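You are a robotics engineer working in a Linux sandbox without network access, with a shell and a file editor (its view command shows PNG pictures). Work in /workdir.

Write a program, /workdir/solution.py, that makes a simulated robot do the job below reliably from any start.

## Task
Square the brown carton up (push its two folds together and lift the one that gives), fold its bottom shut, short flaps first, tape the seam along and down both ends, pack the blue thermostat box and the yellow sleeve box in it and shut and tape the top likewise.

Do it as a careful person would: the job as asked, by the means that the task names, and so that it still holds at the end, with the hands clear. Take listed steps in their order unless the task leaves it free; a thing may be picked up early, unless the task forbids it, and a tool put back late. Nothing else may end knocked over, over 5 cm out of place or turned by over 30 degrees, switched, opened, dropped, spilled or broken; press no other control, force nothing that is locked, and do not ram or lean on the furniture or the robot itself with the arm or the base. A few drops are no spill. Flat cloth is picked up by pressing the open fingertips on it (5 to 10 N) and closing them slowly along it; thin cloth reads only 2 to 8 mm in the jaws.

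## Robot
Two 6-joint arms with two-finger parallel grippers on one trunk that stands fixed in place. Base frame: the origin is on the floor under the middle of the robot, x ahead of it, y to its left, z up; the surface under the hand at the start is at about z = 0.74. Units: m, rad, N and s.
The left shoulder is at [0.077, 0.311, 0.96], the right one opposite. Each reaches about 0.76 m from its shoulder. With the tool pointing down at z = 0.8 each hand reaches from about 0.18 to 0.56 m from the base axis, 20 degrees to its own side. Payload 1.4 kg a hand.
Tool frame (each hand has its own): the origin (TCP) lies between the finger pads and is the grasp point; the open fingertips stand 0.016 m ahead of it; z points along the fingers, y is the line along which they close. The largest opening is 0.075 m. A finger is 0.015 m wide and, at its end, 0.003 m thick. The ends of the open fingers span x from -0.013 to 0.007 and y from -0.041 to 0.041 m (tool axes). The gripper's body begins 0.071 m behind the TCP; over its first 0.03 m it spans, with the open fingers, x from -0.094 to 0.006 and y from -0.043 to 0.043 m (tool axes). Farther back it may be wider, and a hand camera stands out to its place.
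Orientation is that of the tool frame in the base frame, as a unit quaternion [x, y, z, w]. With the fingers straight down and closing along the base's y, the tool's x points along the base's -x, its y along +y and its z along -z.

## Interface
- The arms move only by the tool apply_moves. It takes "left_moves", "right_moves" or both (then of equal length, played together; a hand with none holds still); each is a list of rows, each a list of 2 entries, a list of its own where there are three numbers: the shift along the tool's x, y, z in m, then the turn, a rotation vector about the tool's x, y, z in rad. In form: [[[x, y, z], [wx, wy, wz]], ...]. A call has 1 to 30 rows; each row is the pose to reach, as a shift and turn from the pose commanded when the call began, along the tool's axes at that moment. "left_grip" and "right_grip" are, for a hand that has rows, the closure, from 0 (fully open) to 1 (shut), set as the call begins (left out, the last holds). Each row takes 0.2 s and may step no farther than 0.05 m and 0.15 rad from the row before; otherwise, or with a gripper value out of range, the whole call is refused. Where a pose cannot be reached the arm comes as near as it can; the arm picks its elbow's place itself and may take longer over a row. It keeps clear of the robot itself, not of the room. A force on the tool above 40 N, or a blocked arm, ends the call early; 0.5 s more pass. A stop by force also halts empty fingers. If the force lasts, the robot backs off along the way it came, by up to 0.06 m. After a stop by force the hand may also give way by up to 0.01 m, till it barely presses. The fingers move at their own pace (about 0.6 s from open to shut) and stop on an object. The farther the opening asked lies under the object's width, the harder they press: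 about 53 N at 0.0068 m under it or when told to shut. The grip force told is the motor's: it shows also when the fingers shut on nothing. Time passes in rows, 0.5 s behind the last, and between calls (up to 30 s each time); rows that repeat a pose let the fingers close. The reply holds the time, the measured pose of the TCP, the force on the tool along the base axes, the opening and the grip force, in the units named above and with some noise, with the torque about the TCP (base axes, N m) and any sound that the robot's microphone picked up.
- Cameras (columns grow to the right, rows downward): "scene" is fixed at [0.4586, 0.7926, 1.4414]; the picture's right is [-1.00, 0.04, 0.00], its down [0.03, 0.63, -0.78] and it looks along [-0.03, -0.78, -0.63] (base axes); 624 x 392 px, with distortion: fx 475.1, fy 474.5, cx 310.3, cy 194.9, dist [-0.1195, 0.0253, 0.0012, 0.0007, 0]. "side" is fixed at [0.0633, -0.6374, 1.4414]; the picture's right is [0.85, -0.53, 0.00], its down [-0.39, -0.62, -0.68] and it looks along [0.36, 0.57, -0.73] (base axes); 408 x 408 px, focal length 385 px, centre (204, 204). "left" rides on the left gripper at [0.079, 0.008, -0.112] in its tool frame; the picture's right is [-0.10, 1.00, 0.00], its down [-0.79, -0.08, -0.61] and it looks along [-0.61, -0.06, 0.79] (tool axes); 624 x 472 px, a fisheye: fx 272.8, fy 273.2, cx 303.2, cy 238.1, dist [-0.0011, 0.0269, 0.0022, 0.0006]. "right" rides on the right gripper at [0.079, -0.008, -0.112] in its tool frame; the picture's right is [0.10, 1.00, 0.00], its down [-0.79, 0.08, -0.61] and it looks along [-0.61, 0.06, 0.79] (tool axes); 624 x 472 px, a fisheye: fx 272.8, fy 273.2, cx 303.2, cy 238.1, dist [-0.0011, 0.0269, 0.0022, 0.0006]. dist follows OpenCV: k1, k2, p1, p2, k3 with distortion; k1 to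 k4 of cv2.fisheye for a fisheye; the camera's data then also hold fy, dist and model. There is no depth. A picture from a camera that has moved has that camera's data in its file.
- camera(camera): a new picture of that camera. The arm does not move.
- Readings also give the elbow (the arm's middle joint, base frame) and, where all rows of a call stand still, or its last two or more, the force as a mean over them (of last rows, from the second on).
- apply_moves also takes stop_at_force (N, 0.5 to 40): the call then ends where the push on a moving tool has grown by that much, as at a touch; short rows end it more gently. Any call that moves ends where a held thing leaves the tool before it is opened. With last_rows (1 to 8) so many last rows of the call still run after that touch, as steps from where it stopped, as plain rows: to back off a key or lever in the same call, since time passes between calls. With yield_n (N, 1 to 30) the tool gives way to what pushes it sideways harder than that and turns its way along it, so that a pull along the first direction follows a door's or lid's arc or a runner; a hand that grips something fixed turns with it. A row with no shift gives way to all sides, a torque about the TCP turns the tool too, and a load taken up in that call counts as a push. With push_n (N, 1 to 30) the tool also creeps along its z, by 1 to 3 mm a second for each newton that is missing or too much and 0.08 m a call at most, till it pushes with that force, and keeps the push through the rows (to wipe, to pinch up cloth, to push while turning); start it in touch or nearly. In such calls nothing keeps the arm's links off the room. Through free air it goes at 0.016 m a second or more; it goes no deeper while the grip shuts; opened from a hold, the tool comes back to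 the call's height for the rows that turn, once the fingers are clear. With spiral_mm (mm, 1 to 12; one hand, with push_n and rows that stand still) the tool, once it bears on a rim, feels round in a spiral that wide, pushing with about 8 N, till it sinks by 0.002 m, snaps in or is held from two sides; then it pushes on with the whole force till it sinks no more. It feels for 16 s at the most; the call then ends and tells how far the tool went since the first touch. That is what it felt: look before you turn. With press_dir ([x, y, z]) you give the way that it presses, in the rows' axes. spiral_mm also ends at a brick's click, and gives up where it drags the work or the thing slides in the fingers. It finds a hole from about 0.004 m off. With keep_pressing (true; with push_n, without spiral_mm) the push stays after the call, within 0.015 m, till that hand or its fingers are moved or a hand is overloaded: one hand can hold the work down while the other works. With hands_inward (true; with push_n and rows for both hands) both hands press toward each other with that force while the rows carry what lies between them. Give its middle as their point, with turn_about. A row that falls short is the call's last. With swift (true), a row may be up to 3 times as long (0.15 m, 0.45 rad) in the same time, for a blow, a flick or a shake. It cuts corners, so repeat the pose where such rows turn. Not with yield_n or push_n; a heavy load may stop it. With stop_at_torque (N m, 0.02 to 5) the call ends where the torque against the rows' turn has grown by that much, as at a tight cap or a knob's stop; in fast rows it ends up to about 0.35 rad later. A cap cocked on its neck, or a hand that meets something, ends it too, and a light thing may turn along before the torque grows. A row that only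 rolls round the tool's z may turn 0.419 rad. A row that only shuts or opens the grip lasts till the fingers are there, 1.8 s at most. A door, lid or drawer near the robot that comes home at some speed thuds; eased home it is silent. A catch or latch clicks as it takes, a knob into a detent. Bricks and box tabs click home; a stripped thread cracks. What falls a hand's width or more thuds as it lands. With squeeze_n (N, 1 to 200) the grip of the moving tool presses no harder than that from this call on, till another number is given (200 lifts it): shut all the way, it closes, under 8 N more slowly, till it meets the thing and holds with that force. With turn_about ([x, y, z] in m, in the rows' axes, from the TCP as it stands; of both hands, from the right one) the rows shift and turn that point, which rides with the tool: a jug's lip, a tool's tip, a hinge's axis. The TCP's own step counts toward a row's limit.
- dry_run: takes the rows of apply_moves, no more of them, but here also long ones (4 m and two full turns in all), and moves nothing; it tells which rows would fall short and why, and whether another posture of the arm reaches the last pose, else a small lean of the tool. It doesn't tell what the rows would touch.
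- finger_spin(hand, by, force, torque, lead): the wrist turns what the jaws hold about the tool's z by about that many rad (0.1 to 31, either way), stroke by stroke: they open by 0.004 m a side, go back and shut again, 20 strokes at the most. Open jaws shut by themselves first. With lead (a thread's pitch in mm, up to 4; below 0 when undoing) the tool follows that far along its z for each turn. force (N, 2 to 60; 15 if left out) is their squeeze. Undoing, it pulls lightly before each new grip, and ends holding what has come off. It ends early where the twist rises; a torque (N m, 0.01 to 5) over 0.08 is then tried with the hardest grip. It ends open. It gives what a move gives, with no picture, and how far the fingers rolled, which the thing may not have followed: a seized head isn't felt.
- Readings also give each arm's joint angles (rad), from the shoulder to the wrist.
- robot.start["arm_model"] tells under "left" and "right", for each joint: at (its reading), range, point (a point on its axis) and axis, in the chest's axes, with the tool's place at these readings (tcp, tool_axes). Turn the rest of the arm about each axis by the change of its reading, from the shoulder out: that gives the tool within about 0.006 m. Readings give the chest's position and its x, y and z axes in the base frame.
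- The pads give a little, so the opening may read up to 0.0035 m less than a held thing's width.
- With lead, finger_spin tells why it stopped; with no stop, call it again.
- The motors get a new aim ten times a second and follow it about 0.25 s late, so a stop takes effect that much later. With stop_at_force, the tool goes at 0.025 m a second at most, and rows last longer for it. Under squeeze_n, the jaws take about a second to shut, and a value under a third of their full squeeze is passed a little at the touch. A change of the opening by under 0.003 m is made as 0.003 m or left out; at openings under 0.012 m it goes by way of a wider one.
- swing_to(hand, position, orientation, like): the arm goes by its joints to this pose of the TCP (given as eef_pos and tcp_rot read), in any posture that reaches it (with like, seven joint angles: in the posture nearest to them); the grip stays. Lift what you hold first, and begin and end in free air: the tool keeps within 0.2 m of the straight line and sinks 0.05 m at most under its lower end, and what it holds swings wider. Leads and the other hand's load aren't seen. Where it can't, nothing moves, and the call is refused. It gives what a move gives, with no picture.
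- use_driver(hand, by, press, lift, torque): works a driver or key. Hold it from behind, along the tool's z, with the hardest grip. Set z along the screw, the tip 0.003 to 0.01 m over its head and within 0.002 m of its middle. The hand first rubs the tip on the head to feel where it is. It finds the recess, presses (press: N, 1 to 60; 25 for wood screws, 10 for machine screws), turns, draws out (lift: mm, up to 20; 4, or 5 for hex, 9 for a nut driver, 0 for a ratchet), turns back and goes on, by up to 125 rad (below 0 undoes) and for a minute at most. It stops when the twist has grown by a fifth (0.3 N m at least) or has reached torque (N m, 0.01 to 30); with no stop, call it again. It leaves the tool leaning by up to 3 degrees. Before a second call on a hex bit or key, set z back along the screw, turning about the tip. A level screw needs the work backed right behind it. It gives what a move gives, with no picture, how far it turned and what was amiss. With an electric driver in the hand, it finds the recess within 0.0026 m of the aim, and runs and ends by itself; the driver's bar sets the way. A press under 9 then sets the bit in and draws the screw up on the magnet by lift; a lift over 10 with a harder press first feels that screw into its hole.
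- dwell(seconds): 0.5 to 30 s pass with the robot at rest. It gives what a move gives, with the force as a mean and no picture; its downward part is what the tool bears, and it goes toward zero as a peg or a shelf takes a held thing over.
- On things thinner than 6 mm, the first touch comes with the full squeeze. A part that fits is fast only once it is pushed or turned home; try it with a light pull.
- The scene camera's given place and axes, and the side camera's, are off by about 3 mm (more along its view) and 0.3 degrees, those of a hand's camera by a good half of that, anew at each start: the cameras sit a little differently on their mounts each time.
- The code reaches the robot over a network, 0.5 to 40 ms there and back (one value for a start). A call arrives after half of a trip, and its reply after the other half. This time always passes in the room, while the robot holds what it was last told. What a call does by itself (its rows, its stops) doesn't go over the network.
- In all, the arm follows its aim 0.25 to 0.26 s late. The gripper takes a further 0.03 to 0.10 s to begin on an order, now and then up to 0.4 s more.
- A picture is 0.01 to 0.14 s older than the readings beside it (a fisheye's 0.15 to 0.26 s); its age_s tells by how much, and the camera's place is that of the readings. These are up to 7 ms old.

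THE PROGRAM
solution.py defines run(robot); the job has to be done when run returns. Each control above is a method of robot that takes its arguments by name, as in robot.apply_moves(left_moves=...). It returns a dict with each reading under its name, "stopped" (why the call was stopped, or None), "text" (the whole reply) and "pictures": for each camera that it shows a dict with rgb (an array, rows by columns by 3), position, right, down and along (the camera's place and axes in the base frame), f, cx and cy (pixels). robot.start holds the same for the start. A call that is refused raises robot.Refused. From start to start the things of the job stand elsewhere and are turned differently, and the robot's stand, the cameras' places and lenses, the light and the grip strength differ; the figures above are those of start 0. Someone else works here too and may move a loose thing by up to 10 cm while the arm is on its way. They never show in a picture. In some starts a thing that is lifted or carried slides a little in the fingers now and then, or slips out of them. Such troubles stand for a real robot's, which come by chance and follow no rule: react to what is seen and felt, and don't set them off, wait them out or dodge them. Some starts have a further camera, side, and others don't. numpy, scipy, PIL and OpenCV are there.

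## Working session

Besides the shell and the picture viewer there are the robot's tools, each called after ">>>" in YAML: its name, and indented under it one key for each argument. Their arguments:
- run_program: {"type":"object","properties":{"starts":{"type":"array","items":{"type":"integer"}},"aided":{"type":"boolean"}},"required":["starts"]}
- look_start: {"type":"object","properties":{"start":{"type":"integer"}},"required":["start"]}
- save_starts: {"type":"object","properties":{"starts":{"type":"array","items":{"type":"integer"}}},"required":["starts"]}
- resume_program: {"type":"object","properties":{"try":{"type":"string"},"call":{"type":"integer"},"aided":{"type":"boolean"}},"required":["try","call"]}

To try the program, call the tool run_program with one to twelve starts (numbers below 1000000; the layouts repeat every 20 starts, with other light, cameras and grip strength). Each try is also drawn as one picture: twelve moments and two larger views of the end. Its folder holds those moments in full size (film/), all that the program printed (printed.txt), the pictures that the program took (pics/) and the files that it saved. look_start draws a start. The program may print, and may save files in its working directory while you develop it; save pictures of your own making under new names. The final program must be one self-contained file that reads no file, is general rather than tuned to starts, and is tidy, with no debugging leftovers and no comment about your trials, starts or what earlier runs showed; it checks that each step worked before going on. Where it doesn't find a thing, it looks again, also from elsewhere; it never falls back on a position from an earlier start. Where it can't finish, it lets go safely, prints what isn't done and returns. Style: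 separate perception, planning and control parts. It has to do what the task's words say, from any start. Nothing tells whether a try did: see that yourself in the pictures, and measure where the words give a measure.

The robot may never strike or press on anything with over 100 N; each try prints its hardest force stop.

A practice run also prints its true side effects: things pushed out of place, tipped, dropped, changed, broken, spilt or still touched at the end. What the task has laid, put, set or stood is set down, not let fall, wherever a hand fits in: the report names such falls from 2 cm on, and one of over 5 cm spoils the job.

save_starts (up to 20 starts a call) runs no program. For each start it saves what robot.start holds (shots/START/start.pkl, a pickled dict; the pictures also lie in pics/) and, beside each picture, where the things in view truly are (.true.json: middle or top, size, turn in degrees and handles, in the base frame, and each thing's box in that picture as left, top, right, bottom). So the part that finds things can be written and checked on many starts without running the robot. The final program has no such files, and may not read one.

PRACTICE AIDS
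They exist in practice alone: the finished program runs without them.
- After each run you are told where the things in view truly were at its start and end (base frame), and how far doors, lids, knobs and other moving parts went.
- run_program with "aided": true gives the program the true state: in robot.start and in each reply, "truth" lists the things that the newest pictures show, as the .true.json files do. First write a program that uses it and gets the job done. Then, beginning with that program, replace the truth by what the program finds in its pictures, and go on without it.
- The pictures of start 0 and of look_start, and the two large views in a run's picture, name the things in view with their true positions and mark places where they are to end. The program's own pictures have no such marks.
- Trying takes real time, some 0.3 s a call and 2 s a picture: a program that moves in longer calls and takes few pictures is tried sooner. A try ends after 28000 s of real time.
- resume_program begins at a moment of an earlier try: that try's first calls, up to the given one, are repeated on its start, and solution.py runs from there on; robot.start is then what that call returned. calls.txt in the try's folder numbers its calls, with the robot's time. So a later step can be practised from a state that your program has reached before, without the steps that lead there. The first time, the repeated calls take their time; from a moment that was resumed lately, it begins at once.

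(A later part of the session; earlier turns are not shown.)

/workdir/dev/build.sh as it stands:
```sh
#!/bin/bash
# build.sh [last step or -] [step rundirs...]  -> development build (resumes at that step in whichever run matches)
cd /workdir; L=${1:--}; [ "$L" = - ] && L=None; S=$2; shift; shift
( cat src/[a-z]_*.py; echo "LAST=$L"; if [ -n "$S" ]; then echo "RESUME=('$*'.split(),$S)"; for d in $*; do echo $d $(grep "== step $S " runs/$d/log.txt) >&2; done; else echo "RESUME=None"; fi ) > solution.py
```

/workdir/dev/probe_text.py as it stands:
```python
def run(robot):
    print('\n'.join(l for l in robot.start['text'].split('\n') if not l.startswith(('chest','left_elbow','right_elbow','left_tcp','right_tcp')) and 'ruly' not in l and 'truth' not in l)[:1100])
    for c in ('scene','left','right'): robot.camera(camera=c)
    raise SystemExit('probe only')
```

```bash
cd /workdir && cp dev/probe_text.py solution.py; cat src/f_control.py
```

```text
# ---------------------------------------------------------------------------------------------
# Control
# ---------------------------------------------------------------------------------------------

class Stopped(Trouble):
    """A move ended early."""


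class Body:
    """Both arms. Poses that go in and out are true ones; 'aims' are what the robot is told, which
    allow for the arms' errors and for how far their soft joints yield to loads."""

    def __init__(self, robot):
        self.robot, self.arms = robot, dict(IDEAL)
        self._read(robot.start)
        self.aims = dict(self.readings)
        self.closure = {hand: 1 - self.opening[hand] / OPEN for hand in HANDS}
        self.carried, self.loads = ({hand: [] for hand in HANDS} for _ in range(2))
        self.adrift, self.heard = set(), ""

    def _read(self, reply):
        self.readings = {hand: Pose(reply[hand + "_eef_pos"],
                                    Rotation.from_quat(reply[hand + "_tcp_rot"]).as_matrix())
                         for hand in HANDS}
        self.q = {hand: np.delete(reply[hand + "_joint angles"], 2) for hand in HANDS}
        self.opening = {hand: reply[hand + "_gripper_width"] for hand in HANDS}

    def pose(self, hand):
        return self.arms[hand].tool(self.q[hand])

    def lag(self, hand):
        """Distance and angle by which a hand is held back from its aim."""
        return self.aims[hand].apart(self.readings[hand])

    def spheres(self, hand):
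        return self.arms[hand].spheres(self.q[hand], hand_spheres(self.opening[hand]))

    def aim(self, hand, pose):
        arm = self.arms[hand]
        q = arm.reach(pose)
        weights = [(weight * Z, pose @ point) for weight, point in self.carried[hand]]
        q = (q + arm.torques(q, pose.loads) * (1 / MOTOR_STIFFNESS + arm.give)
             + arm.torques(q, weights) * (1 / CARRYING_STIFFNESS + arm.give))
        return IDEAL[hand].tool(np.clip(q, JOINT_LOW + 0.005, JOINT_HIGH - 0.005))

    def move(self, step=0.03, turn=7.0, rest=0, grip=None, warily=False, **ways):
        """Moves one hand or both, in step with each other, through the poses given under their
        names; each row is at most 'step' and 'turn' long. 'rest' rows let the arms settle."""
        self.loads.update({hand: way[-1].loads for hand, way in ways.items()})
        ways = {hand: [self.aim(hand, pose) for pose in way] for hand, way in ways.items()}
        options = {"stop_at_force": 25} if warily else {}
        for _ in range(4):
            ways = self._play(self._rows(ways, step, turn, rest), grip, **options)
            if not any(ways.values()):
                return
        raise Stopped("a move stops again and again")

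    def _rows(self, ways, step, turn, rest):
        rows, last = {hand: [] for hand in ways}, {hand: self.aims[hand] for hand in ways}
        for k in range(max(map(len, ways.values()))):
            goals = {hand: way[min(k, len(way) - 1)] for hand, way in ways.items()}
            lengths = np.array([last[hand].apart(goals[hand]) for hand in ways]) / [step, turn]
            shares = np.linspace(0, 1, int(lengths.max()) + 2)[1:]
            for hand in ways:
                rows[hand] += [last[hand].toward(goals[hand], share) for share in shares]
            last = goals
        return {hand: rows[hand] + [last[hand]] * rest for hand in ways}

    def grip(self, hands, closure, squeeze=200, rows=4):
        """Sets the closure, from 0 (open) to 1 (shut), with the hands held still."""
        self._play({hand: [self.aims[hand]] * rows for hand in hands}, closure, squeeze_n=squeeze)

    def relax(self, hand):
        """Stops a hand from straining against what it holds."""
        self.move(rest=1, **{hand: [self.pose(hand)]})

    def _play(self, rows, closure, **options):
        """Returns the rows that are left after a stop that does no harm."""
        for first in range(0, len(next(iter(rows.values()))), 30):
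            order = dict(options)
            for hand, poses in rows.items():
                steps = [self.aims[hand].inv() @ pose for pose in poses[first:first + 30]]
                order[hand + "_moves"] = [[s.p.tolist(), to_rotvec(s.R).tolist()] for s in steps]
                if closure is not None:
                    order[hand + "_grip"] = self.closure[hand] = float(closure)
            try:
                reply = self.robot.apply_moves(**order)
            except self.robot.Refused as refusal:
                raise Trouble(f"a move was refused: {refusal}") from refusal
            self._read(reply)
            self.heard += "".join(line for line in reply["text"].splitlines() if "heard" in line)
            self.aims.update({hand: poses[:first + 30][-1] for hand, poses in rows.items()})
            log_move(self, rows, reply) #dev
            if reply["stopped"] or "out of reach" in reply["text"]:
                self.aims.update({hand: self.readings[hand] for hand in rows})
                self.adrift.update(rows)
                return self._after_stop(reply, {hand: rows[hand][first:] for hand in rows})
        return {}

    def _after_stop(self, reply, rows):
        """It does no harm if a row falls just short, or if something that merely touched open
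        jaws leaves them."""
        brushed = re.search(r"row (\d+) \((\w+) hand\): the held", reply["stopped"] or "")
        short = re.search(r"row (\d+).*short by ([\d.]+) m and ([\d.]+) rad", reply["text"])
        if brushed and self.closure[brushed[2]] < 1:
            return {hand: poses[int(brushed[1]) - 1:] for hand, poses in rows.items()}
        if short and not reply["stopped"] and float(short[2]) < 0.012 and float(short[3]) < 0.15:
            done = int(short[1])
            if all(poses[done - 1].near(poses[-1], 0.001, 0.1) for poses in rows.values()):
                return {}
            return {hand: poses[done:] for hand, poses in rows.items()}
        raise Stopped(f"a move stopped: {reply['stopped'] or 'out of reach'}")

    def follow(self, hand, knots, grip=None, rest=3):
        """Runs through a joint-space route in free air."""
        count = int(np.abs(np.diff(knots, axis=0)).max(axis=1).sum() / 0.1) + 2
        way = [self.arms[hand].tool(q) for q in sample_routes(knots[None], count)[0][1:]]
        self.move(step=0.045, turn=8.3, rest=rest, grip=grip, **{hand: way})
        if hand in self.adrift and not self.carried[hand]:
            self.aims[hand] = self.readings[hand]
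            self.adrift.discard(hand)


UNKNOWN = Block(Pose([0.55, -0.2, TABLE]), [0.8, 1.4, 0.12])
RESTS = {hand: Pose([0.27, 0.47 * SIDE[hand], 1.0], rz(35 * SIDE[hand]) @ DOWN) for hand in HANDS}


class Cell:
    """The robot and what it knows of the table: moves that keep clear, looks that keep track."""

    def __init__(self, robot):
        self.body = Body(robot)
        self.eyes = Eyes(robot, self.body)
        self.things, self.alternatives, self.unknown = {}, [], [UNKNOWN]
        self.held, self.taken_from, self.homes = dict.fromkeys(HANDS), {}, {}
        self.engaged, self.lost, self.packed = set(), {}, []

    # Moving

    def obstacles(self, *ignored):
        return [block for name, thing in self.things.items() if name not in ignored
                for block in thing.solids()]

    def room(self, hand, ignored=(), opening=None, held=None, alone=False):
        body, held = self.body, held or self.held[hand]
        spheres = [hand_spheres(body.opening[hand] if opening is None else opening)]
        if held:
            spheres += [block.spheres() for block in held.but(origin=Pose()).solids()]
        other = None if alone else (self.room(OTHER[hand], alone=True), body.q[OTHER[hand]])
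        blocks = self.unknown + self.obstacles(*ignored)
        return Room(body.arms[hand], np.vstack(spheres), blocks, other)

    def rooms(self, *ignored, opening=0.0):
        """For planning: each arm's room without the other arm."""
        return {hand: self.room(hand, ignored, opening, alone=True) for hand in HANDS}

    def barred(self, hand, q):
        """Whether the other arm is in the way of these joint angles."""
        room = self.room(hand)
        return room.gap_to(q, *room.other) < WANTED_GAP

    def travel(self, hand, goal, grip=None):
        """Takes a hand to a pose, or to joint angles, by a clear way."""
        body = self.body
        q = body.arms[hand].reach(goal) if isinstance(goal, Pose) else goal
        if self.barred(hand, q):
            self.rest(OTHER[hand])
        room = self.room(hand, opening=None if grip is None else OPEN * (1 - grip))
        body.follow(hand, find_route(room, body.q[hand], q), grip)

    def take_up(self, stances, grip):
        """Takes the hands to their poses, first the one whose way is free."""
        arms = self.body.arms
        for hand in sorted(stances, key=lambda h: self.barred(h, arms[h].joints(stances[h]))):
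            self.travel(hand, stances[hand], grip)

    def rest(self, *hands):
        for hand in hands:
            if self.free(hand) and self.body.pose(hand).apart(RESTS[hand])[0] > 0.02:
                q = self.body.arms[hand].joints(RESTS[hand])
                self.body.follow(hand, find_route(self.room(hand), self.body.q[hand], q))

    def free(self, hand):
        return not self.held[hand] and hand not in self.engaged

    def go_to_view(self, hand, target, towards, **limits):
        """Takes the hand's camera near a place, to where it has the target in view."""
        q, places = viewpoints(self.room(hand), self.eyes.mounts[hand], np.array(target), **limits)
        cost = (np.linalg.norm(places - towards, axis=1)
                + 0.03 * np.linalg.norm(q - self.body.q[hand], axis=1))
        self.travel(hand, q[np.argmin(cost)])

    # Looking

    def view(self, hand, target, towards, **limits):
        self.go_to_view(hand, target, towards, **limits)
        return self.eyes.take(hand)

    def screen(self, pictures, name):
        """Tells the pictures what may hide the named thing."""
        blocks = self.obstacles(name)
        for hand, held in self.held.items():
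            if held:
                blocks += held.but(origin=self.body.pose(hand)).solids()
        for picture in pictures:
            picture.screens = [block.grown(0.006) for block in blocks]

    def measure(self, guesses, pictures, distance=0.14, turn=40):
        """Fits the best of some guesses at a thing, from where they are or else from wherever they
        are found near there. Returns nothing unless the pictures show it well."""
        self.screen(pictures, guesses[0].name)
        fits = [Fit(guess, guess.doubts, pictures) for guess in guesses]
        if max(fit.quality for fit in fits) < 0.8:
            fits += [Fit(search(guess, pictures, distance, turn)[0], guess.doubts, pictures)
                     for guess in guesses]
        fit = max(fits, key=lambda f: f.match.sum() * f.quality)
        log_fit(fit) #dev
        vague = max(fit.errors["x"], fit.errors["y"], 0.002 * fit.errors["yaw"]) > 0.006
        return None if vague or fit.quality < 0.55 else fit.thing

    def expect(self, carton, *others):
        """Notes what the carton is about to become. The next look also tries what it was."""
        self.alternatives = [self.things["carton"], *others]
        self.things["carton"] = carton

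    def look(self, name, hands=HANDS):
        """Brings a thing up to date. If need be, the hands go where they see it better."""
        guesses = [self.things[name]] + [t for t in self.alternatives if t.name == name]
        found = self.measure(guesses, self.eyes.take("scene", *hands))
        self.things[name] = found or self.seek(guesses, hands)
        self.alternatives = [t for t in self.alternatives if t.name != name]
        return self.things[name]

    def seek(self, guesses, hands=HANDS, distance=0.14, turn=40):
        """Looks for a thing from several sides until it is found."""
        middle = np.mean([block.pose.p for block in guesses[0].blocks()], axis=0)
        pictures = []
        for round_, azimuth in enumerate((100, 160, 60)):
            for hand in list(filter(self.free, hands)) or filter(self.free, HANDS):
                place = middle + 0.3 * heading(SIDE[hand] * azimuth, -50)
                with suppress(Trouble):
                    pictures += self.view(hand, middle, place, far=0.5)
            found = self.measure(guesses, pictures + self.eyes.take(*self.eyes.fixed),
                                 distance * (1 + round_), min(turn * (1 + round_ / 2), 180))
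            if found:
                return found
            hands = HANDS
        raise Trouble(f"the {guesses[0].name} is not to be seen")

    def approach(self, name, plan, *arguments, grip=1, eyes=None):
        """Takes the hands near a thing and looks at it from there, over again until it is where it
        was expected. plan(cell, thing, *arguments) gives the hands' stances and the details of what
        they are to do. Returns the thing and these details."""
        stances, details = plan(self, self.things[name], *arguments)
        for _ in range(4):
            expected = self.things[name]
            self.take_up(stances, grip)
            thing = self.look(name, eyes or tuple(stances))
            stances, details = plan(self, thing, *arguments)
            if thing.moved_from(expected) < 0.02:
                self.take_up({hand: stance for hand, stance in stances.items()
                              if not self.body.pose(hand).near(stance, 0.03, 16)}, grip)
                return thing, details
        raise Trouble(f"the {name} does not stay in its place")
```

>>> resume_program:
  try: "103_start4004"
  call: 345
  aided: true

```text
start 4004: the program crashed; ended at 647 s after 3 calls; force stops 1, the hardest at 43 N; side effects: carton left top is still touched; carton right top is still touched; picture: runs/104_start4004/film.png
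truly, at the start (base frame, m): brown carton middle [0.314, -0.172, 0.742], turned -84.0 degrees; blue thermostat box middle [0.305, 0.028, 0.76], turned -161.0 degrees; brown carton inside top [0.27, -0.177, 0.818], turned -84.0 degrees; yellow sleeve box middle [0.371, 0.174, 0.76], turned 172.0 degrees; brown carton back top flap middle [0.418, -0.312, 0.751], turned to 0.0 degrees (shut 90.0, open 0.0); brown carton back wall middle [0.33, -0.321, 0.751], turned to 178.0 degrees (shut 90.0, open 0.0); brown carton front top flap middle [0.403, -0.163, 0.742], turned to 0.0 degrees (shut 90.0, open 0.0); brown carton left top flap middle [0.396, -0.133, 0.748], turned to 0.0 degrees (shut 90.0, open 0.0); brown carton left wall middle [0.311, -0.142, 0.748], turned to 2.0 degrees (shut 90.0, open 0.0); brown carton right top flap middle [0.417, -0.342, 0.744], turned to -0.0 degrees (shut 90.0, open 0.0); brown carton right wall middle [0.333, -0.351, 0.744], turned to 2.0 degrees (shut 90.0, open 0.0); brown carton back bottom flap middle [0.241, -0.33, 0.751], turned to 0.0 degrees (shut 90.0, open 0.0); brown carton front bottom flap middle [0.226, -0.181, 0.742], turned to 0.0 degrees (shut 90.0, open 0.0); brown carton left bottom flap middle [0.227, -0.151, 0.748], turned to 0.0 degrees (shut 90.0, open 0.0); brown carton right bottom flap middle [0.248, -0.36, 0.744], turned to -0.0 degrees (shut 90.0, open 0.0); leaflet middle [0.586, -0.114, 0.873], turned -89.0 degrees
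truly, at the end (base frame, m): brown carton middle [0.426, 0.02, 0.792], turned -69.0 degrees; blue thermostat box middle [0.355, -0.012, 0.767], turned 110.0 degrees; brown carton inside top [0.354, -0.007, 0.748], turned -69.0 degrees; yellow sleeve box middle [0.355, -0.011, 0.807], turned 110.0 degrees; brown carton right top flap middle [0.392, -0.106, 0.877], turned to 2.4 degrees (shut 90.0, open 0.0); brown carton left top flap middle [0.317, 0.091, 0.877], turned to 2.5 degrees (shut 90.0, open 0.0); brown carton left wall middle [0.316, 0.092, 0.792], turned to 89.5 degrees (shut 90.0, open 0.0); brown carton right wall middle [0.392, -0.107, 0.792], turned to 89.5 degrees (shut 90.0, open 0.0); brown carton left bottom flap middle [0.33, 0.057, 0.746], turned to 89.9 degrees (shut 90.0, open 0.0); brown carton back top flap middle [0.284, -0.035, 0.881], turned to 1.3 degrees (shut 90.0, open 0.0); brown carton front top flap middle [0.423, 0.019, 0.881], turned to 5.2 degrees (shut 90.0, open 0.0); brown carton right bottom flap middle [0.379, -0.072, 0.746], turned to 89.9 degrees (shut 90.0, open 0.0); brown carton back wall middle [0.283, -0.035, 0.792], turned to 90.5 degrees (shut 90.0, open 0.0); brown carton back bottom flap middle [0.318, -0.022, 0.742], turned to 90.2 degrees (shut 90.0, open 0.0); brown carton front bottom flap middle [0.39, 0.007, 0.742], turned to 90.2 degrees (shut 90.0, open 0.0); leaflet middle [0.629, -0.11, 0.873], turned -85.0 degrees
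truly, parts that move: brown carton back top flap turns from 90 (shut) to 0 (open) degrees: 0 at the start, -0.9 to 3.1 on the way, 1.3 at the end; brown carton back wall turns from 90 (shut) to 0 (open) degrees: 178 at the start, 48.8 to 178 on the way, 90.5 at the end; brown carton front top flap turns from 90 (shut) to 0 (open) degrees: 0 at the start, -0.1 to 17.7 on the way, 5.2 at the end; brown carton left top flap turns from 90 (shut) to 0 (open) degrees: 0 at the start, -1 to 2.6 on the way, 2.5 at the end; brown carton left wall turns from 90 (shut) to 0 (open) degrees: 2 at the start, 2 to 131.2 on the way, 89.5 at the end; brown carton right top flap turns from 90 (shut) to 0 (open) degrees: -0 at the start, -0 to 2.4 on the way, 2.4 at the end; brown carton right wall turns from 90 (shut) to 0 (open) degrees: 2 at the start, 2 to 131.2 on the way, 89.5 at the end; brown carton back bottom flap turns from 90 (shut) to 0 (open) degrees: 0 at the start, -44.9 to 90.3 on the way, 90.2 at the end
clock: 647.1
left_eef_pos: [0.2981, 0.1001, 0.875]
left_wrist_force: [-1.6, 2.4, 2.1]
left_moment: [0.09, -0.02, -0.02]
left_gripper_width: 0.0
left_grasp_force: 43.6
left_joint angles: [0.721, 0.154, 0.0, 2.072, 0.728, 1.817, 0.916]
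right_eef_pos: [0.3915, -0.1238, 0.8798]
right_wrist_force: [-3.3, -3.1, 0.5]
right_moment: [-0.02, 0.0, 0.05]
right_gripper_width: 0.0
right_grasp_force: 43.4
right_joint angles: [0.478, 0.346, 0.0, 1.812, 0.686, 1.56, 0.047]
left joints allow a turn about the tool's z of: [3.142, -1.047]
right joints allow a turn about the tool's z of: [2.094, -2.094]
stops so far: 1, the hardest at 43 N
stopped in row 17 (right hand): the force on the tool passed its limit at 43 N (the readings are from after the stop); the commanded pose is now the measured one
probe only
```

```bash
cd /workdir && cp final_103.py solution.py; ls runs/104_start4004/pics; cat dev/sheet; python - <<'E'
from PIL import Image
import glob
fs=sorted(glob.glob('runs/104_start4004/pics/*.png'))[-3:]
im=Image.new('RGB',(1248,944))
for i,f in enumerate(fs):
    im.paste(Image.open(f),((i%2)*624,(i//2)*472))
im.save('v/a.png')
E
grep -n "def drawn_back" -A22 src/*.py
```

```text
394_scene.json
394_scene.png
395_left.json
395_left.png
396_right.json
396_right.png
#!/usr/bin/env python3
# sheet RUNDIR A B [cams] -> v/a.png : all pictures numbered A..B
import sys, glob, os, cv2, numpy as np
d, a, b = sys.argv[1], int(sys.argv[2]), int(sys.argv[3]); cams = sys.argv[4].split(',') if len(sys.argv) > 4 else None
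P = sorted((int(os.path.basename(f).split('_')[0]), os.path.basename(f).split('_')[1][:-4], f) for f in glob.glob(d + '/pics/*.png'))
P = [p for p in P if a <= p[0] <= b and (not cams or p[1] in cams)]
n = 6 if len(P) > 12 else 4; w = 1560 // n; h = int(w * .72)
ims = []
for k, c, f in P:
    im = cv2.resize(cv2.imread(f), (w, h), interpolation=cv2.INTER_AREA); cv2.putText(im, f'{k} {c}', (3, 16), 0, .55, (0, 0, 255), 2); ims.append(im)
while len(ims) % n: ims.append(ims[0] * 0)
cv2.imwrite('/workdir/v/a.png', np.vstack([np.hstack(ims[i:i + n]) for i in range(0, len(ims), n)])); print(len(P))
src/e_ways.py:125:def drawn_back(cell, carton, gap=0.015):
src/e_ways.py-126-    """The carton, as much nearer to the robot as it needs to be to keep off the leaflet."""
src/e_ways.py-127-    if "leaflet" not in cell.things:
src/e_ways.py-128-        return carton
src/e_ways.py-129-    corners = cell.things["leaflet"].board.inv() @ carton.hull().corners()
src/e_ways.py-130-    return carton.but(x=carton.x - max(0, (corners[:, 0].max() + gap) / cos(28)))
src/e_ways.py-131-
src/e_ways.py-132-
src/e_ways.py-133-def flat_place(cell):
src/e_ways.py-134-    """Where the flat carton is opened: well away from the robot, with room at its right fold."""
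src/e_ways.py-135-    rooms = cell.rooms(*cell.things)
src/e_ways.py-136-    places = [drawn_back(cell, FLAT.but(x=0.42, y=-0.145, yaw=yaw)) for yaw in (-15, -8, 0)]
src/e_ways.py-137-    return choose(sorted(places, key=lambda carton: 0.001 * carton.yaw - carton.x),
src/e_ways.py-138-                  lambda carton: ease(rooms, {"right": [Folds(carton).right(0, out=0.025)]}),
src/e_ways.py-139-                  "open the carton", 0, -1)
src/e_ways.py-140-
src/e_ways.py-141-
src/e_ways.py-142-def sliding_way(carton, goal, hand, azimuth, dip, x):
src/e_ways.py-143-    R = frame(heading(azimuth, dip), -X)
src/e_ways.py-144-    spots = [carton.base.toward(goal.base, share) @ [x, 0.13 * SIDE[hand], 0.009]
src/e_ways.py-145-             for share in np.linspace(0, 1, 5)]
src/e_ways.py-146-    drag = 2.5 * unit(spots[-1] - spots[0])
src/e_ways.py-147-    return ([tip_at(spots[0] + 0.05 * Z, R), tip_at(spots[0], R), pressing(spots[0], R, -7 * Z)]
```

View /workdir/v/a.png

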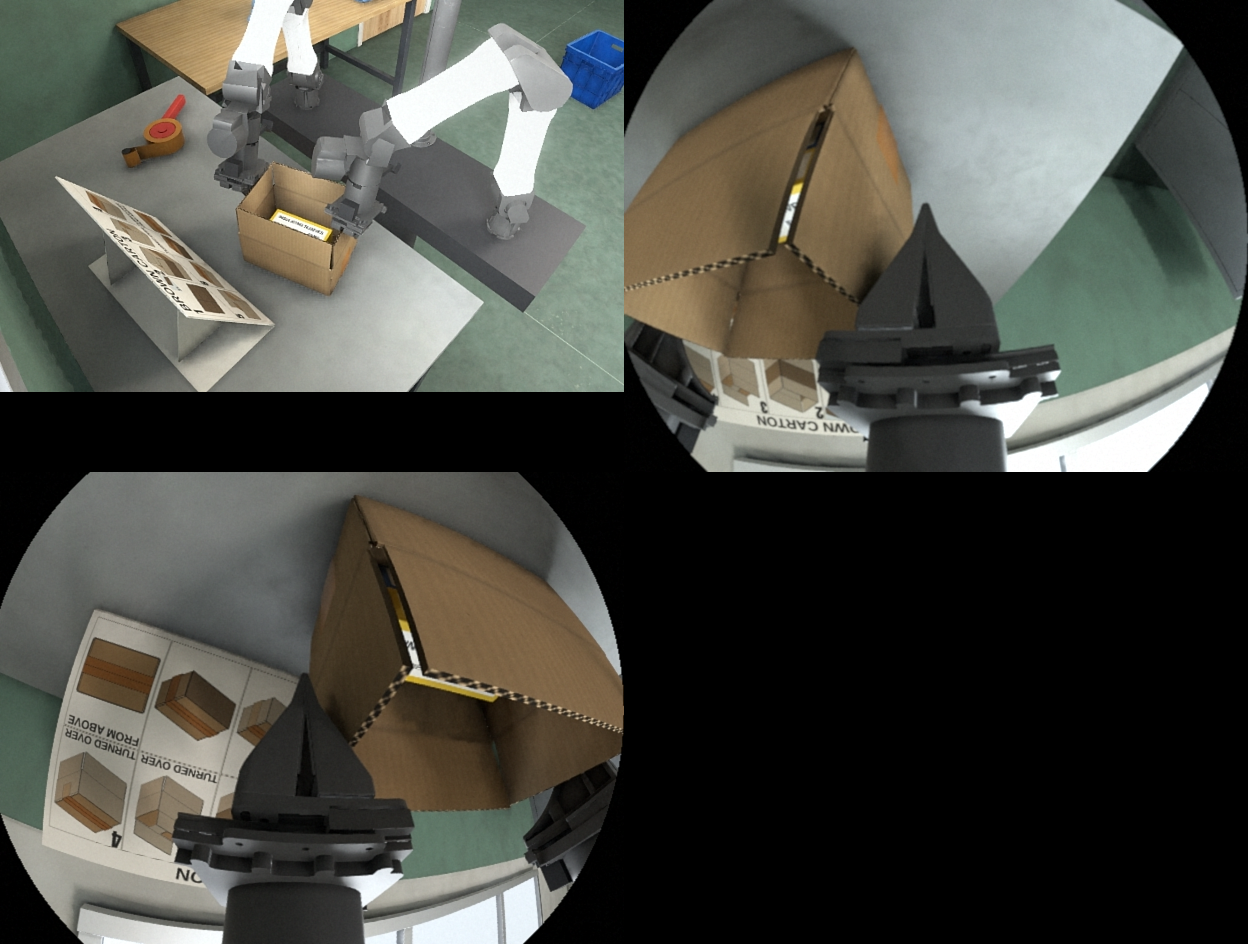

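View /workdir/runs/104_start4004/film.png

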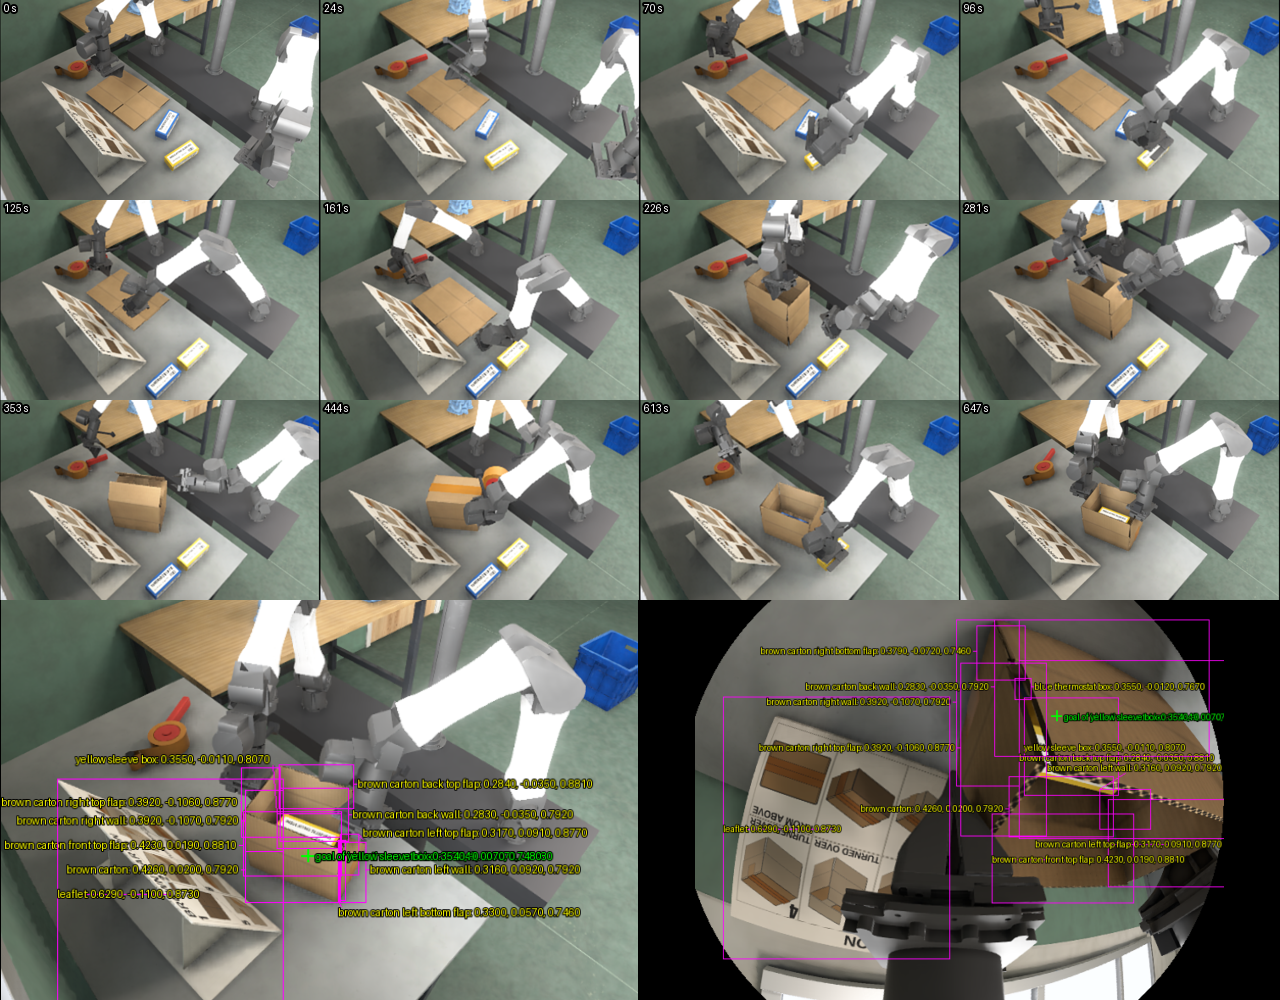

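```bash
cd /workdir && dev/build.sh 6; cat src/z_dev.py; grep -n -i "leaflet" src/*.py | grep -v z_dev
```

```text
# ---- development harness
import pickle as _pk, time as _time, traceback as _tb, os as _os
np.set_printoptions(precision=3, suppress=True, linewidth=170, legacy='1.25')
_LOG = open('log.txt', 'w'); _JL = open('joints.txt', 'w'); _D = dict(k=0, truth={}, fresh=set(), t0=_time.time(), nfit=0, clock=0)
def log(*a): print(*[round(x, 3) if isinstance(x, float) else x for x in a], file=_LOG, flush=True)
class _Robot:
    def __init__(s, r): s._r = r; s.Refused = r.Refused; s.start = r.start; _note(r.start)
    def __getattr__(s, name):
        def call(**a):
            _D['k'] += 1; r = getattr(s._r, name)(**a)
            if name != 'camera': _D['fresh'] = set(); _D['clock'] = r.get('clock', 0)
            else: r['pictures'][a['camera']]['call'] = _D['k']
            _note(r); return r
        return call
def _note(r):
    for t in r.get('truth') or []:
        n = t['name'].replace('brown carton ', ''); _D['truth'][n] = t; _D['fresh'].add(n)
def log_move(body, rows, r):
    o = f" [{_D['k']}] t={r.get('clock', 0):.0f}"
    for h in rows:
        a, m = body.aims[h], body.readings[h]
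        if h + '_moment' in r and 'mock' not in _os.getcwd(): print(_D['k'], int(h == 'right'), int(bool(body.carried[h])), *IDEAL[h].joints(a), *body.q[h], *r[h + '_wrist_force'], *r[h + '_moment'], file=_JL, flush=True)
        o += f" {h[0]} {body.pose(h).p} e{np.round((m.p - a.p) * 1e3)} {a.apart(m)[1]:.1f}d F{np.round(r[h + '_wrist_force'])} w{body.opening[h]:.3f}"
    log(o)
    extra = [l for l in r['text'].split('\n') if l and not l.startswith(('clock', 'left_', 'right_', 'chest', 'left joints', 'right joints', 'stops so far'))]
    if extra: log('   TEXT', str(extra)[:200])
def _true(thing):
    T, F = _D['truth'], _D['fresh']
    if thing.name != 'carton':
        n = 'red tape gun' if thing.name == 'tape gun' else thing.name
        if n not in F: return ''
        t = T[n]; c = thing.base @ (Z * t['size'][2] / 2); o = f"err {np.round((c - t['centre']) * 1e3)} yaw {wrap(thing.base.yaw - t['yaw'], 180):.1f} tilt {t['tilt']}"
        if 'handles' in t: o += f" handle {np.round((thing.base @ [-.0933, -.017, .029] - t['handles'][0]) * 1e3)}"
        return o
    W = {k: w.p for k, (_, w) in thing.walls().items()}; o = ''
    for n in ('brown carton', 'back wall', 'left wall', 'right wall'):
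        if n in F:
            c = np.array(T[n]['centre']); k = min(W, key=lambda k: np.linalg.norm(W[k] - c)); o += f" {k[0]}{np.round((W[k] - c) * 1e3).astype(int)}"
    return o + ' | ' + ' '.join('%s=%.0f' % (''.join(w[0] for w in k.split()), T[k]['now']) for k in sorted(F) if 'now' in T[k] and (abs(T[k]['now']) > 4 and k not in ('back wall', 'right wall')))
def tell(tag='', cam='scene'):
    if 'mock' in _os.getcwd(): return
    _D['robot'].camera(camera=cam); T, F = _D['truth'], _D['fresh']; c = T.get('brown carton', {}) if 'brown carton' in F else {}
    log(f"T [{_D['k']}] {tag}", c.get('centre'), c.get('yaw'), c.get('tilt'), ' '.join('%s=%.0f' % (''.join(w[0] for w in k.split()), T[k]['now']) for k in sorted(F) if 'now' in T[k] and (abs(T[k]['now']) > 2.5 and k not in ('back wall',))))
def tell_gun(carton, stage):
    if 'mock' in _os.getcwd(): return
    tell(stage); T = _D['truth']; t = T['red tape gun']
    if 'red tape gun' not in _D['fresh']: return
    c = np.array(t['centre']); d = c - t['handles'][0]; Q = Q0 = carton.rim.R @ rx(-stage[2]) @ NOSE_DOWN
    for _ in range(3): Q = from_rotvec(np.cross(unit(Q @ [.0933, .017, 0]), unit(d))) @ Q
    w = [np.array(T[k]['centre']) for k in ('left wall', 'right wall')]; m = carton.rim.inv() @ np.mean(w, axis=0)
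    log('   roller', np.round((carton.rim.inv() @ (c + Q @ [.1415, -.05, 0])) * 1e3), 'tilt', np.round(carton.rim.R.T @ to_rotvec(Q @ Q0.T) / DEG, 1), 'carton', np.round((m + Z * HEIGHT / 2) * 1e3))
def log_fit(fit):
    t = fit.thing; _D['nfit'] += 1
    log(f"# [{_D['k']}] fit{_D['nfit']} {t.name[:6]} q={fit.quality:.2f}", ' '.join(f"{p.name[:2]}{m}/{s}" for p, m, s in zip(fit.pictures, fit.match, fit.seen)),
        ' '.join(f"{k}={getattr(t, k):.3f}" if k in 'xyz' else f"{k}={getattr(t, k):.0f}" for k in fit.names), f"sd{max(fit.errors.get('x', 0), fit.errors.get('y', 0)) * 1e3:.1f}", _true(t))
    pics = [dict(name=p.name, data={k: v for k, v in p.data.items() if k != 'rgb'}, camera=p.camera, doubt=p.doubt, spheres=p.spheres, screens=p.screens, usable=np.packbits(p.usable > .5)) for p in fit.pictures]
    _dump(dict(thing=t, guess=fit.guess, doubts=dict(zip(fit.names, fit.scale)), pics=pics, cameras=fit.cameras, truth={k: _D['truth'][k] for k in _D['fresh']}), 'fit%d.pkl' % _D['nfit'])
class _P(_pk.Pickler):
    def persistent_id(s, o):
        if isinstance(o, _Robot): return 'robot'
        if isinstance(o, type) and globals().get(o.__name__) is o and o.__module__ == Pose.__module__: return o.__name__
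        if o is IDEAL['left']: return 'left'
        if o is IDEAL['right']: return 'right'
class _U(_pk.Unpickler):
    def persistent_load(s, n): return _D.get('robot') if n == 'robot' else IDEAL[n] if n in IDEAL else globals()[n]
def _dump(o, f):
    with open(f, 'wb') as h: _P(h).dump(o)
STEPS = sum(JOB.values(), [])
def run(robot):
    robot = _D['robot'] = _Robot(robot); first = 0
    if RESUME:
        r = robot._r.dwell(seconds=0.5); q = np.delete(r['left_joint angles'] + r['right_joint angles'], [2, 9]); first = RESUME[1]
        cell, _D['k'], _D['truth'] = min((_U(open('/workdir/runs/%s/step%d.pkl' % (d, first), 'rb')).load() for d in RESUME[0]),
                                         key=lambda c: np.abs(np.r_[c[0].body.q['left'], c[0].body.q['right']] - q).sum()); _D['k'] += 1
        cell.__dict__ = {**Cell(_pk.load(open('/workdir/shots/0/start.pkl', 'rb')) and type('R', (), dict(start=_pk.load(open('/workdir/shots/0/start.pkl', 'rb'))))).__dict__, **cell.__dict__}
    else: cell = Cell(robot)
    for i, step in enumerate(STEPS + [None]):
        if i < first: continue
        _dump((cell, _D['k'], _D['truth']), 'step%d.pkl' % i)
        log(f"== step {i} {getattr(step, '__name__', 'end')} at call {_D['k']} t={_D['clock']:.0f} real={_time.time() - _D['t0']:.0f}")
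        if step is None or i == LAST: break
        try: do_step(cell, step) if 'do_step' in globals() else step(cell)
        except Exception as e:
            log('!!', repr(e), '' if isinstance(e, Trouble) else _tb.format_exc()); print('failed in', step.__name__, repr(e)[:100]); 'mock' in _os.getcwd() or give_up(cell); break
    if 'mock' not in _os.getcwd():
        for c in ('scene', 'left', 'right'): robot.camera(camera=c)
src/b_things.py:162:class Leaflet(Thing):
src/b_things.py:165:    name, colour = "leaflet", "card"
src/e_ways.py:126:    """The carton, as much nearer to the robot as it needs to be to keep off the leaflet."""
src/e_ways.py:127:    if "leaflet" not in cell.things:
src/e_ways.py:129:    corners = cell.things["leaflet"].board.inv() @ carton.hull().corners()
src/g_steps.py:8:    """Finds the carton and the leaflet from the fixed cameras, with the arms aside if need be."""
src/g_steps.py:21:    find_leaflet(cell, pictures)
src/g_steps.py:24:def find_leaflet(cell, pictures):
src/g_steps.py:25:    cell.screen(pictures, "leaflet")
src/g_steps.py:26:    leaflet, scores = search(Leaflet(), pictures, turn=45)
src/g_steps.py:28:        cell.things["leaflet"] = leaflet
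src/g_steps.py:29:        log("leaflet", leaflet.x, leaflet.y, leaflet.yaw, scores) #dev
src/g_steps.py:65:    find_leaflet(cell, pictures)
```

>>> run_program:
  starts: [4004]
  aided: true

```text
start 4004: the program ran to its end; ended at 185 s after 118 calls; force stops 0; side effects: none; picture: runs/105_start4004/film.png
truly, at the start (base frame, m): brown carton middle [0.314, -0.172, 0.742], turned -84.0 degrees; blue thermostat box middle [0.305, 0.028, 0.76], turned -161.0 degrees; brown carton inside top [0.27, -0.177, 0.818], turned -84.0 degrees; yellow sleeve box middle [0.371, 0.174, 0.76], turned 172.0 degrees; brown carton back top flap middle [0.418, -0.312, 0.751], turned to 0.0 degrees (shut 90.0, open 0.0); brown carton back wall middle [0.33, -0.321, 0.751], turned to 178.0 degrees (shut 90.0, open 0.0); brown carton front top flap middle [0.403, -0.163, 0.742], turned to 0.0 degrees (shut 90.0, open 0.0); brown carton left top flap middle [0.396, -0.133, 0.748], turned to 0.0 degrees (shut 90.0, open 0.0); brown carton left wall middle [0.311, -0.142, 0.748], turned to 2.0 degrees (shut 90.0, open 0.0); brown carton right top flap middle [0.417, -0.342, 0.744], turned to -0.0 degrees (shut 90.0, open 0.0); brown carton right wall middle [0.333, -0.351, 0.744], turned to 2.0 degrees (shut 90.0, open 0.0); brown carton back bottom flap middle [0.241, -0.33, 0.751], turned to 0.0 degrees (shut 90.0, open 0.0); brown carton front bottom flap middle [0.226, -0.181, 0.742], turned to 0.0 degrees (shut 90.0, open 0.0); brown carton left bottom flap middle [0.227, -0.151, 0.748], turned to 0.0 degrees (shut 90.0, open 0.0); brown carton right bottom flap middle [0.248, -0.36, 0.744], turned to -0.0 degrees (shut 90.0, open 0.0); leaflet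 middle [0.586, -0.114, 0.873], turned -89.0 degrees
truly, at the end (base frame, m): brown carton middle [0.352, -0.119, 0.742], turned -89.0 degrees; blue thermostat box middle [0.496, 0.201, 0.76], turned -179.0 degrees; brown carton inside top [0.307, -0.12, 0.818], turned -89.0 degrees; yellow sleeve box middle [0.334, 0.204, 0.76], turned -180.0 degrees; brown carton right wall middle [0.354, -0.256, 0.812], turned to 66.0 degrees (shut 90.0, open 0.0); brown carton left wall middle [0.35, -0.043, 0.813], turned to 66.0 degrees (shut 90.0, open 0.0); brown carton right bottom flap middle [0.269, -0.257, 0.811], turned to -0.0 degrees (shut 90.0, open 0.0); brown carton left bottom flap middle [0.265, -0.044, 0.813], turned to 0.0 degrees (shut 90.0, open 0.0); brown carton back wall middle [0.352, -0.18, 0.883], turned to 114.0 degrees (shut 90.0, open 0.0); brown carton right top flap middle [0.439, -0.255, 0.811], turned to 0.0 degrees (shut 90.0, open 0.0); brown carton left top flap middle [0.435, -0.042, 0.813], turned to 0.4 degrees (shut 90.0, open 0.0); brown carton back bottom flap middle [0.264, -0.181, 0.883], turned to 0.0 degrees (shut 90.0, open 0.0); brown carton back top flap middle [0.441, -0.178, 0.883], turned to 0.0 degrees (shut 90.0, open 0.0); brown carton front bottom flap middle [0.263, -0.12, 0.742], turned to 0.5 degrees (shut 90.0, open 0.0); brown carton front top flap middle [0.44, -0.118, 0.742], turned to 0.1 degrees (shut 90.0, open 0.0); red tape gun middle [0.371, -0.587, 0.769], turned -12.0 degrees
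truly, parts that move: brown carton back top flap turns from 90 (shut) to 0 (open) degrees: 0 at the start, 0 to 0 on the way, 0 at the end; brown carton back wall turns from 90 (shut) to 0 (open) degrees: 178 at the start, 48.7 to 178 on the way, 114 at the end; brown carton front top flap turns from 90 (shut) to 0 (open) degrees: 0 at the start, -0.1 to 0.1 on the way, 0.1 at the end; brown carton left top flap turns from 90 (shut) to 0 (open) degrees: 0 at the start, 0 to 0.4 on the way, 0.4 at the end; brown carton left wall turns from 90 (shut) to 0 (open) degrees: 2 at the start, 2 to 131.3 on the way, 66 at the end; brown carton right top flap turns from 90 (shut) to 0 (open) degrees: -0 at the start, -0 to -0 on the way, 0 at the end; brown carton right wall turns from 90 (shut) to 0 (open) degrees: 2 at the start, 2 to 131.3 on the way, 66 at the end; brown carton back bottom flap turns from 90 (shut) to 0 (open) degrees: 0 at the start, 0 to 0 on the way, 0 at the end
```

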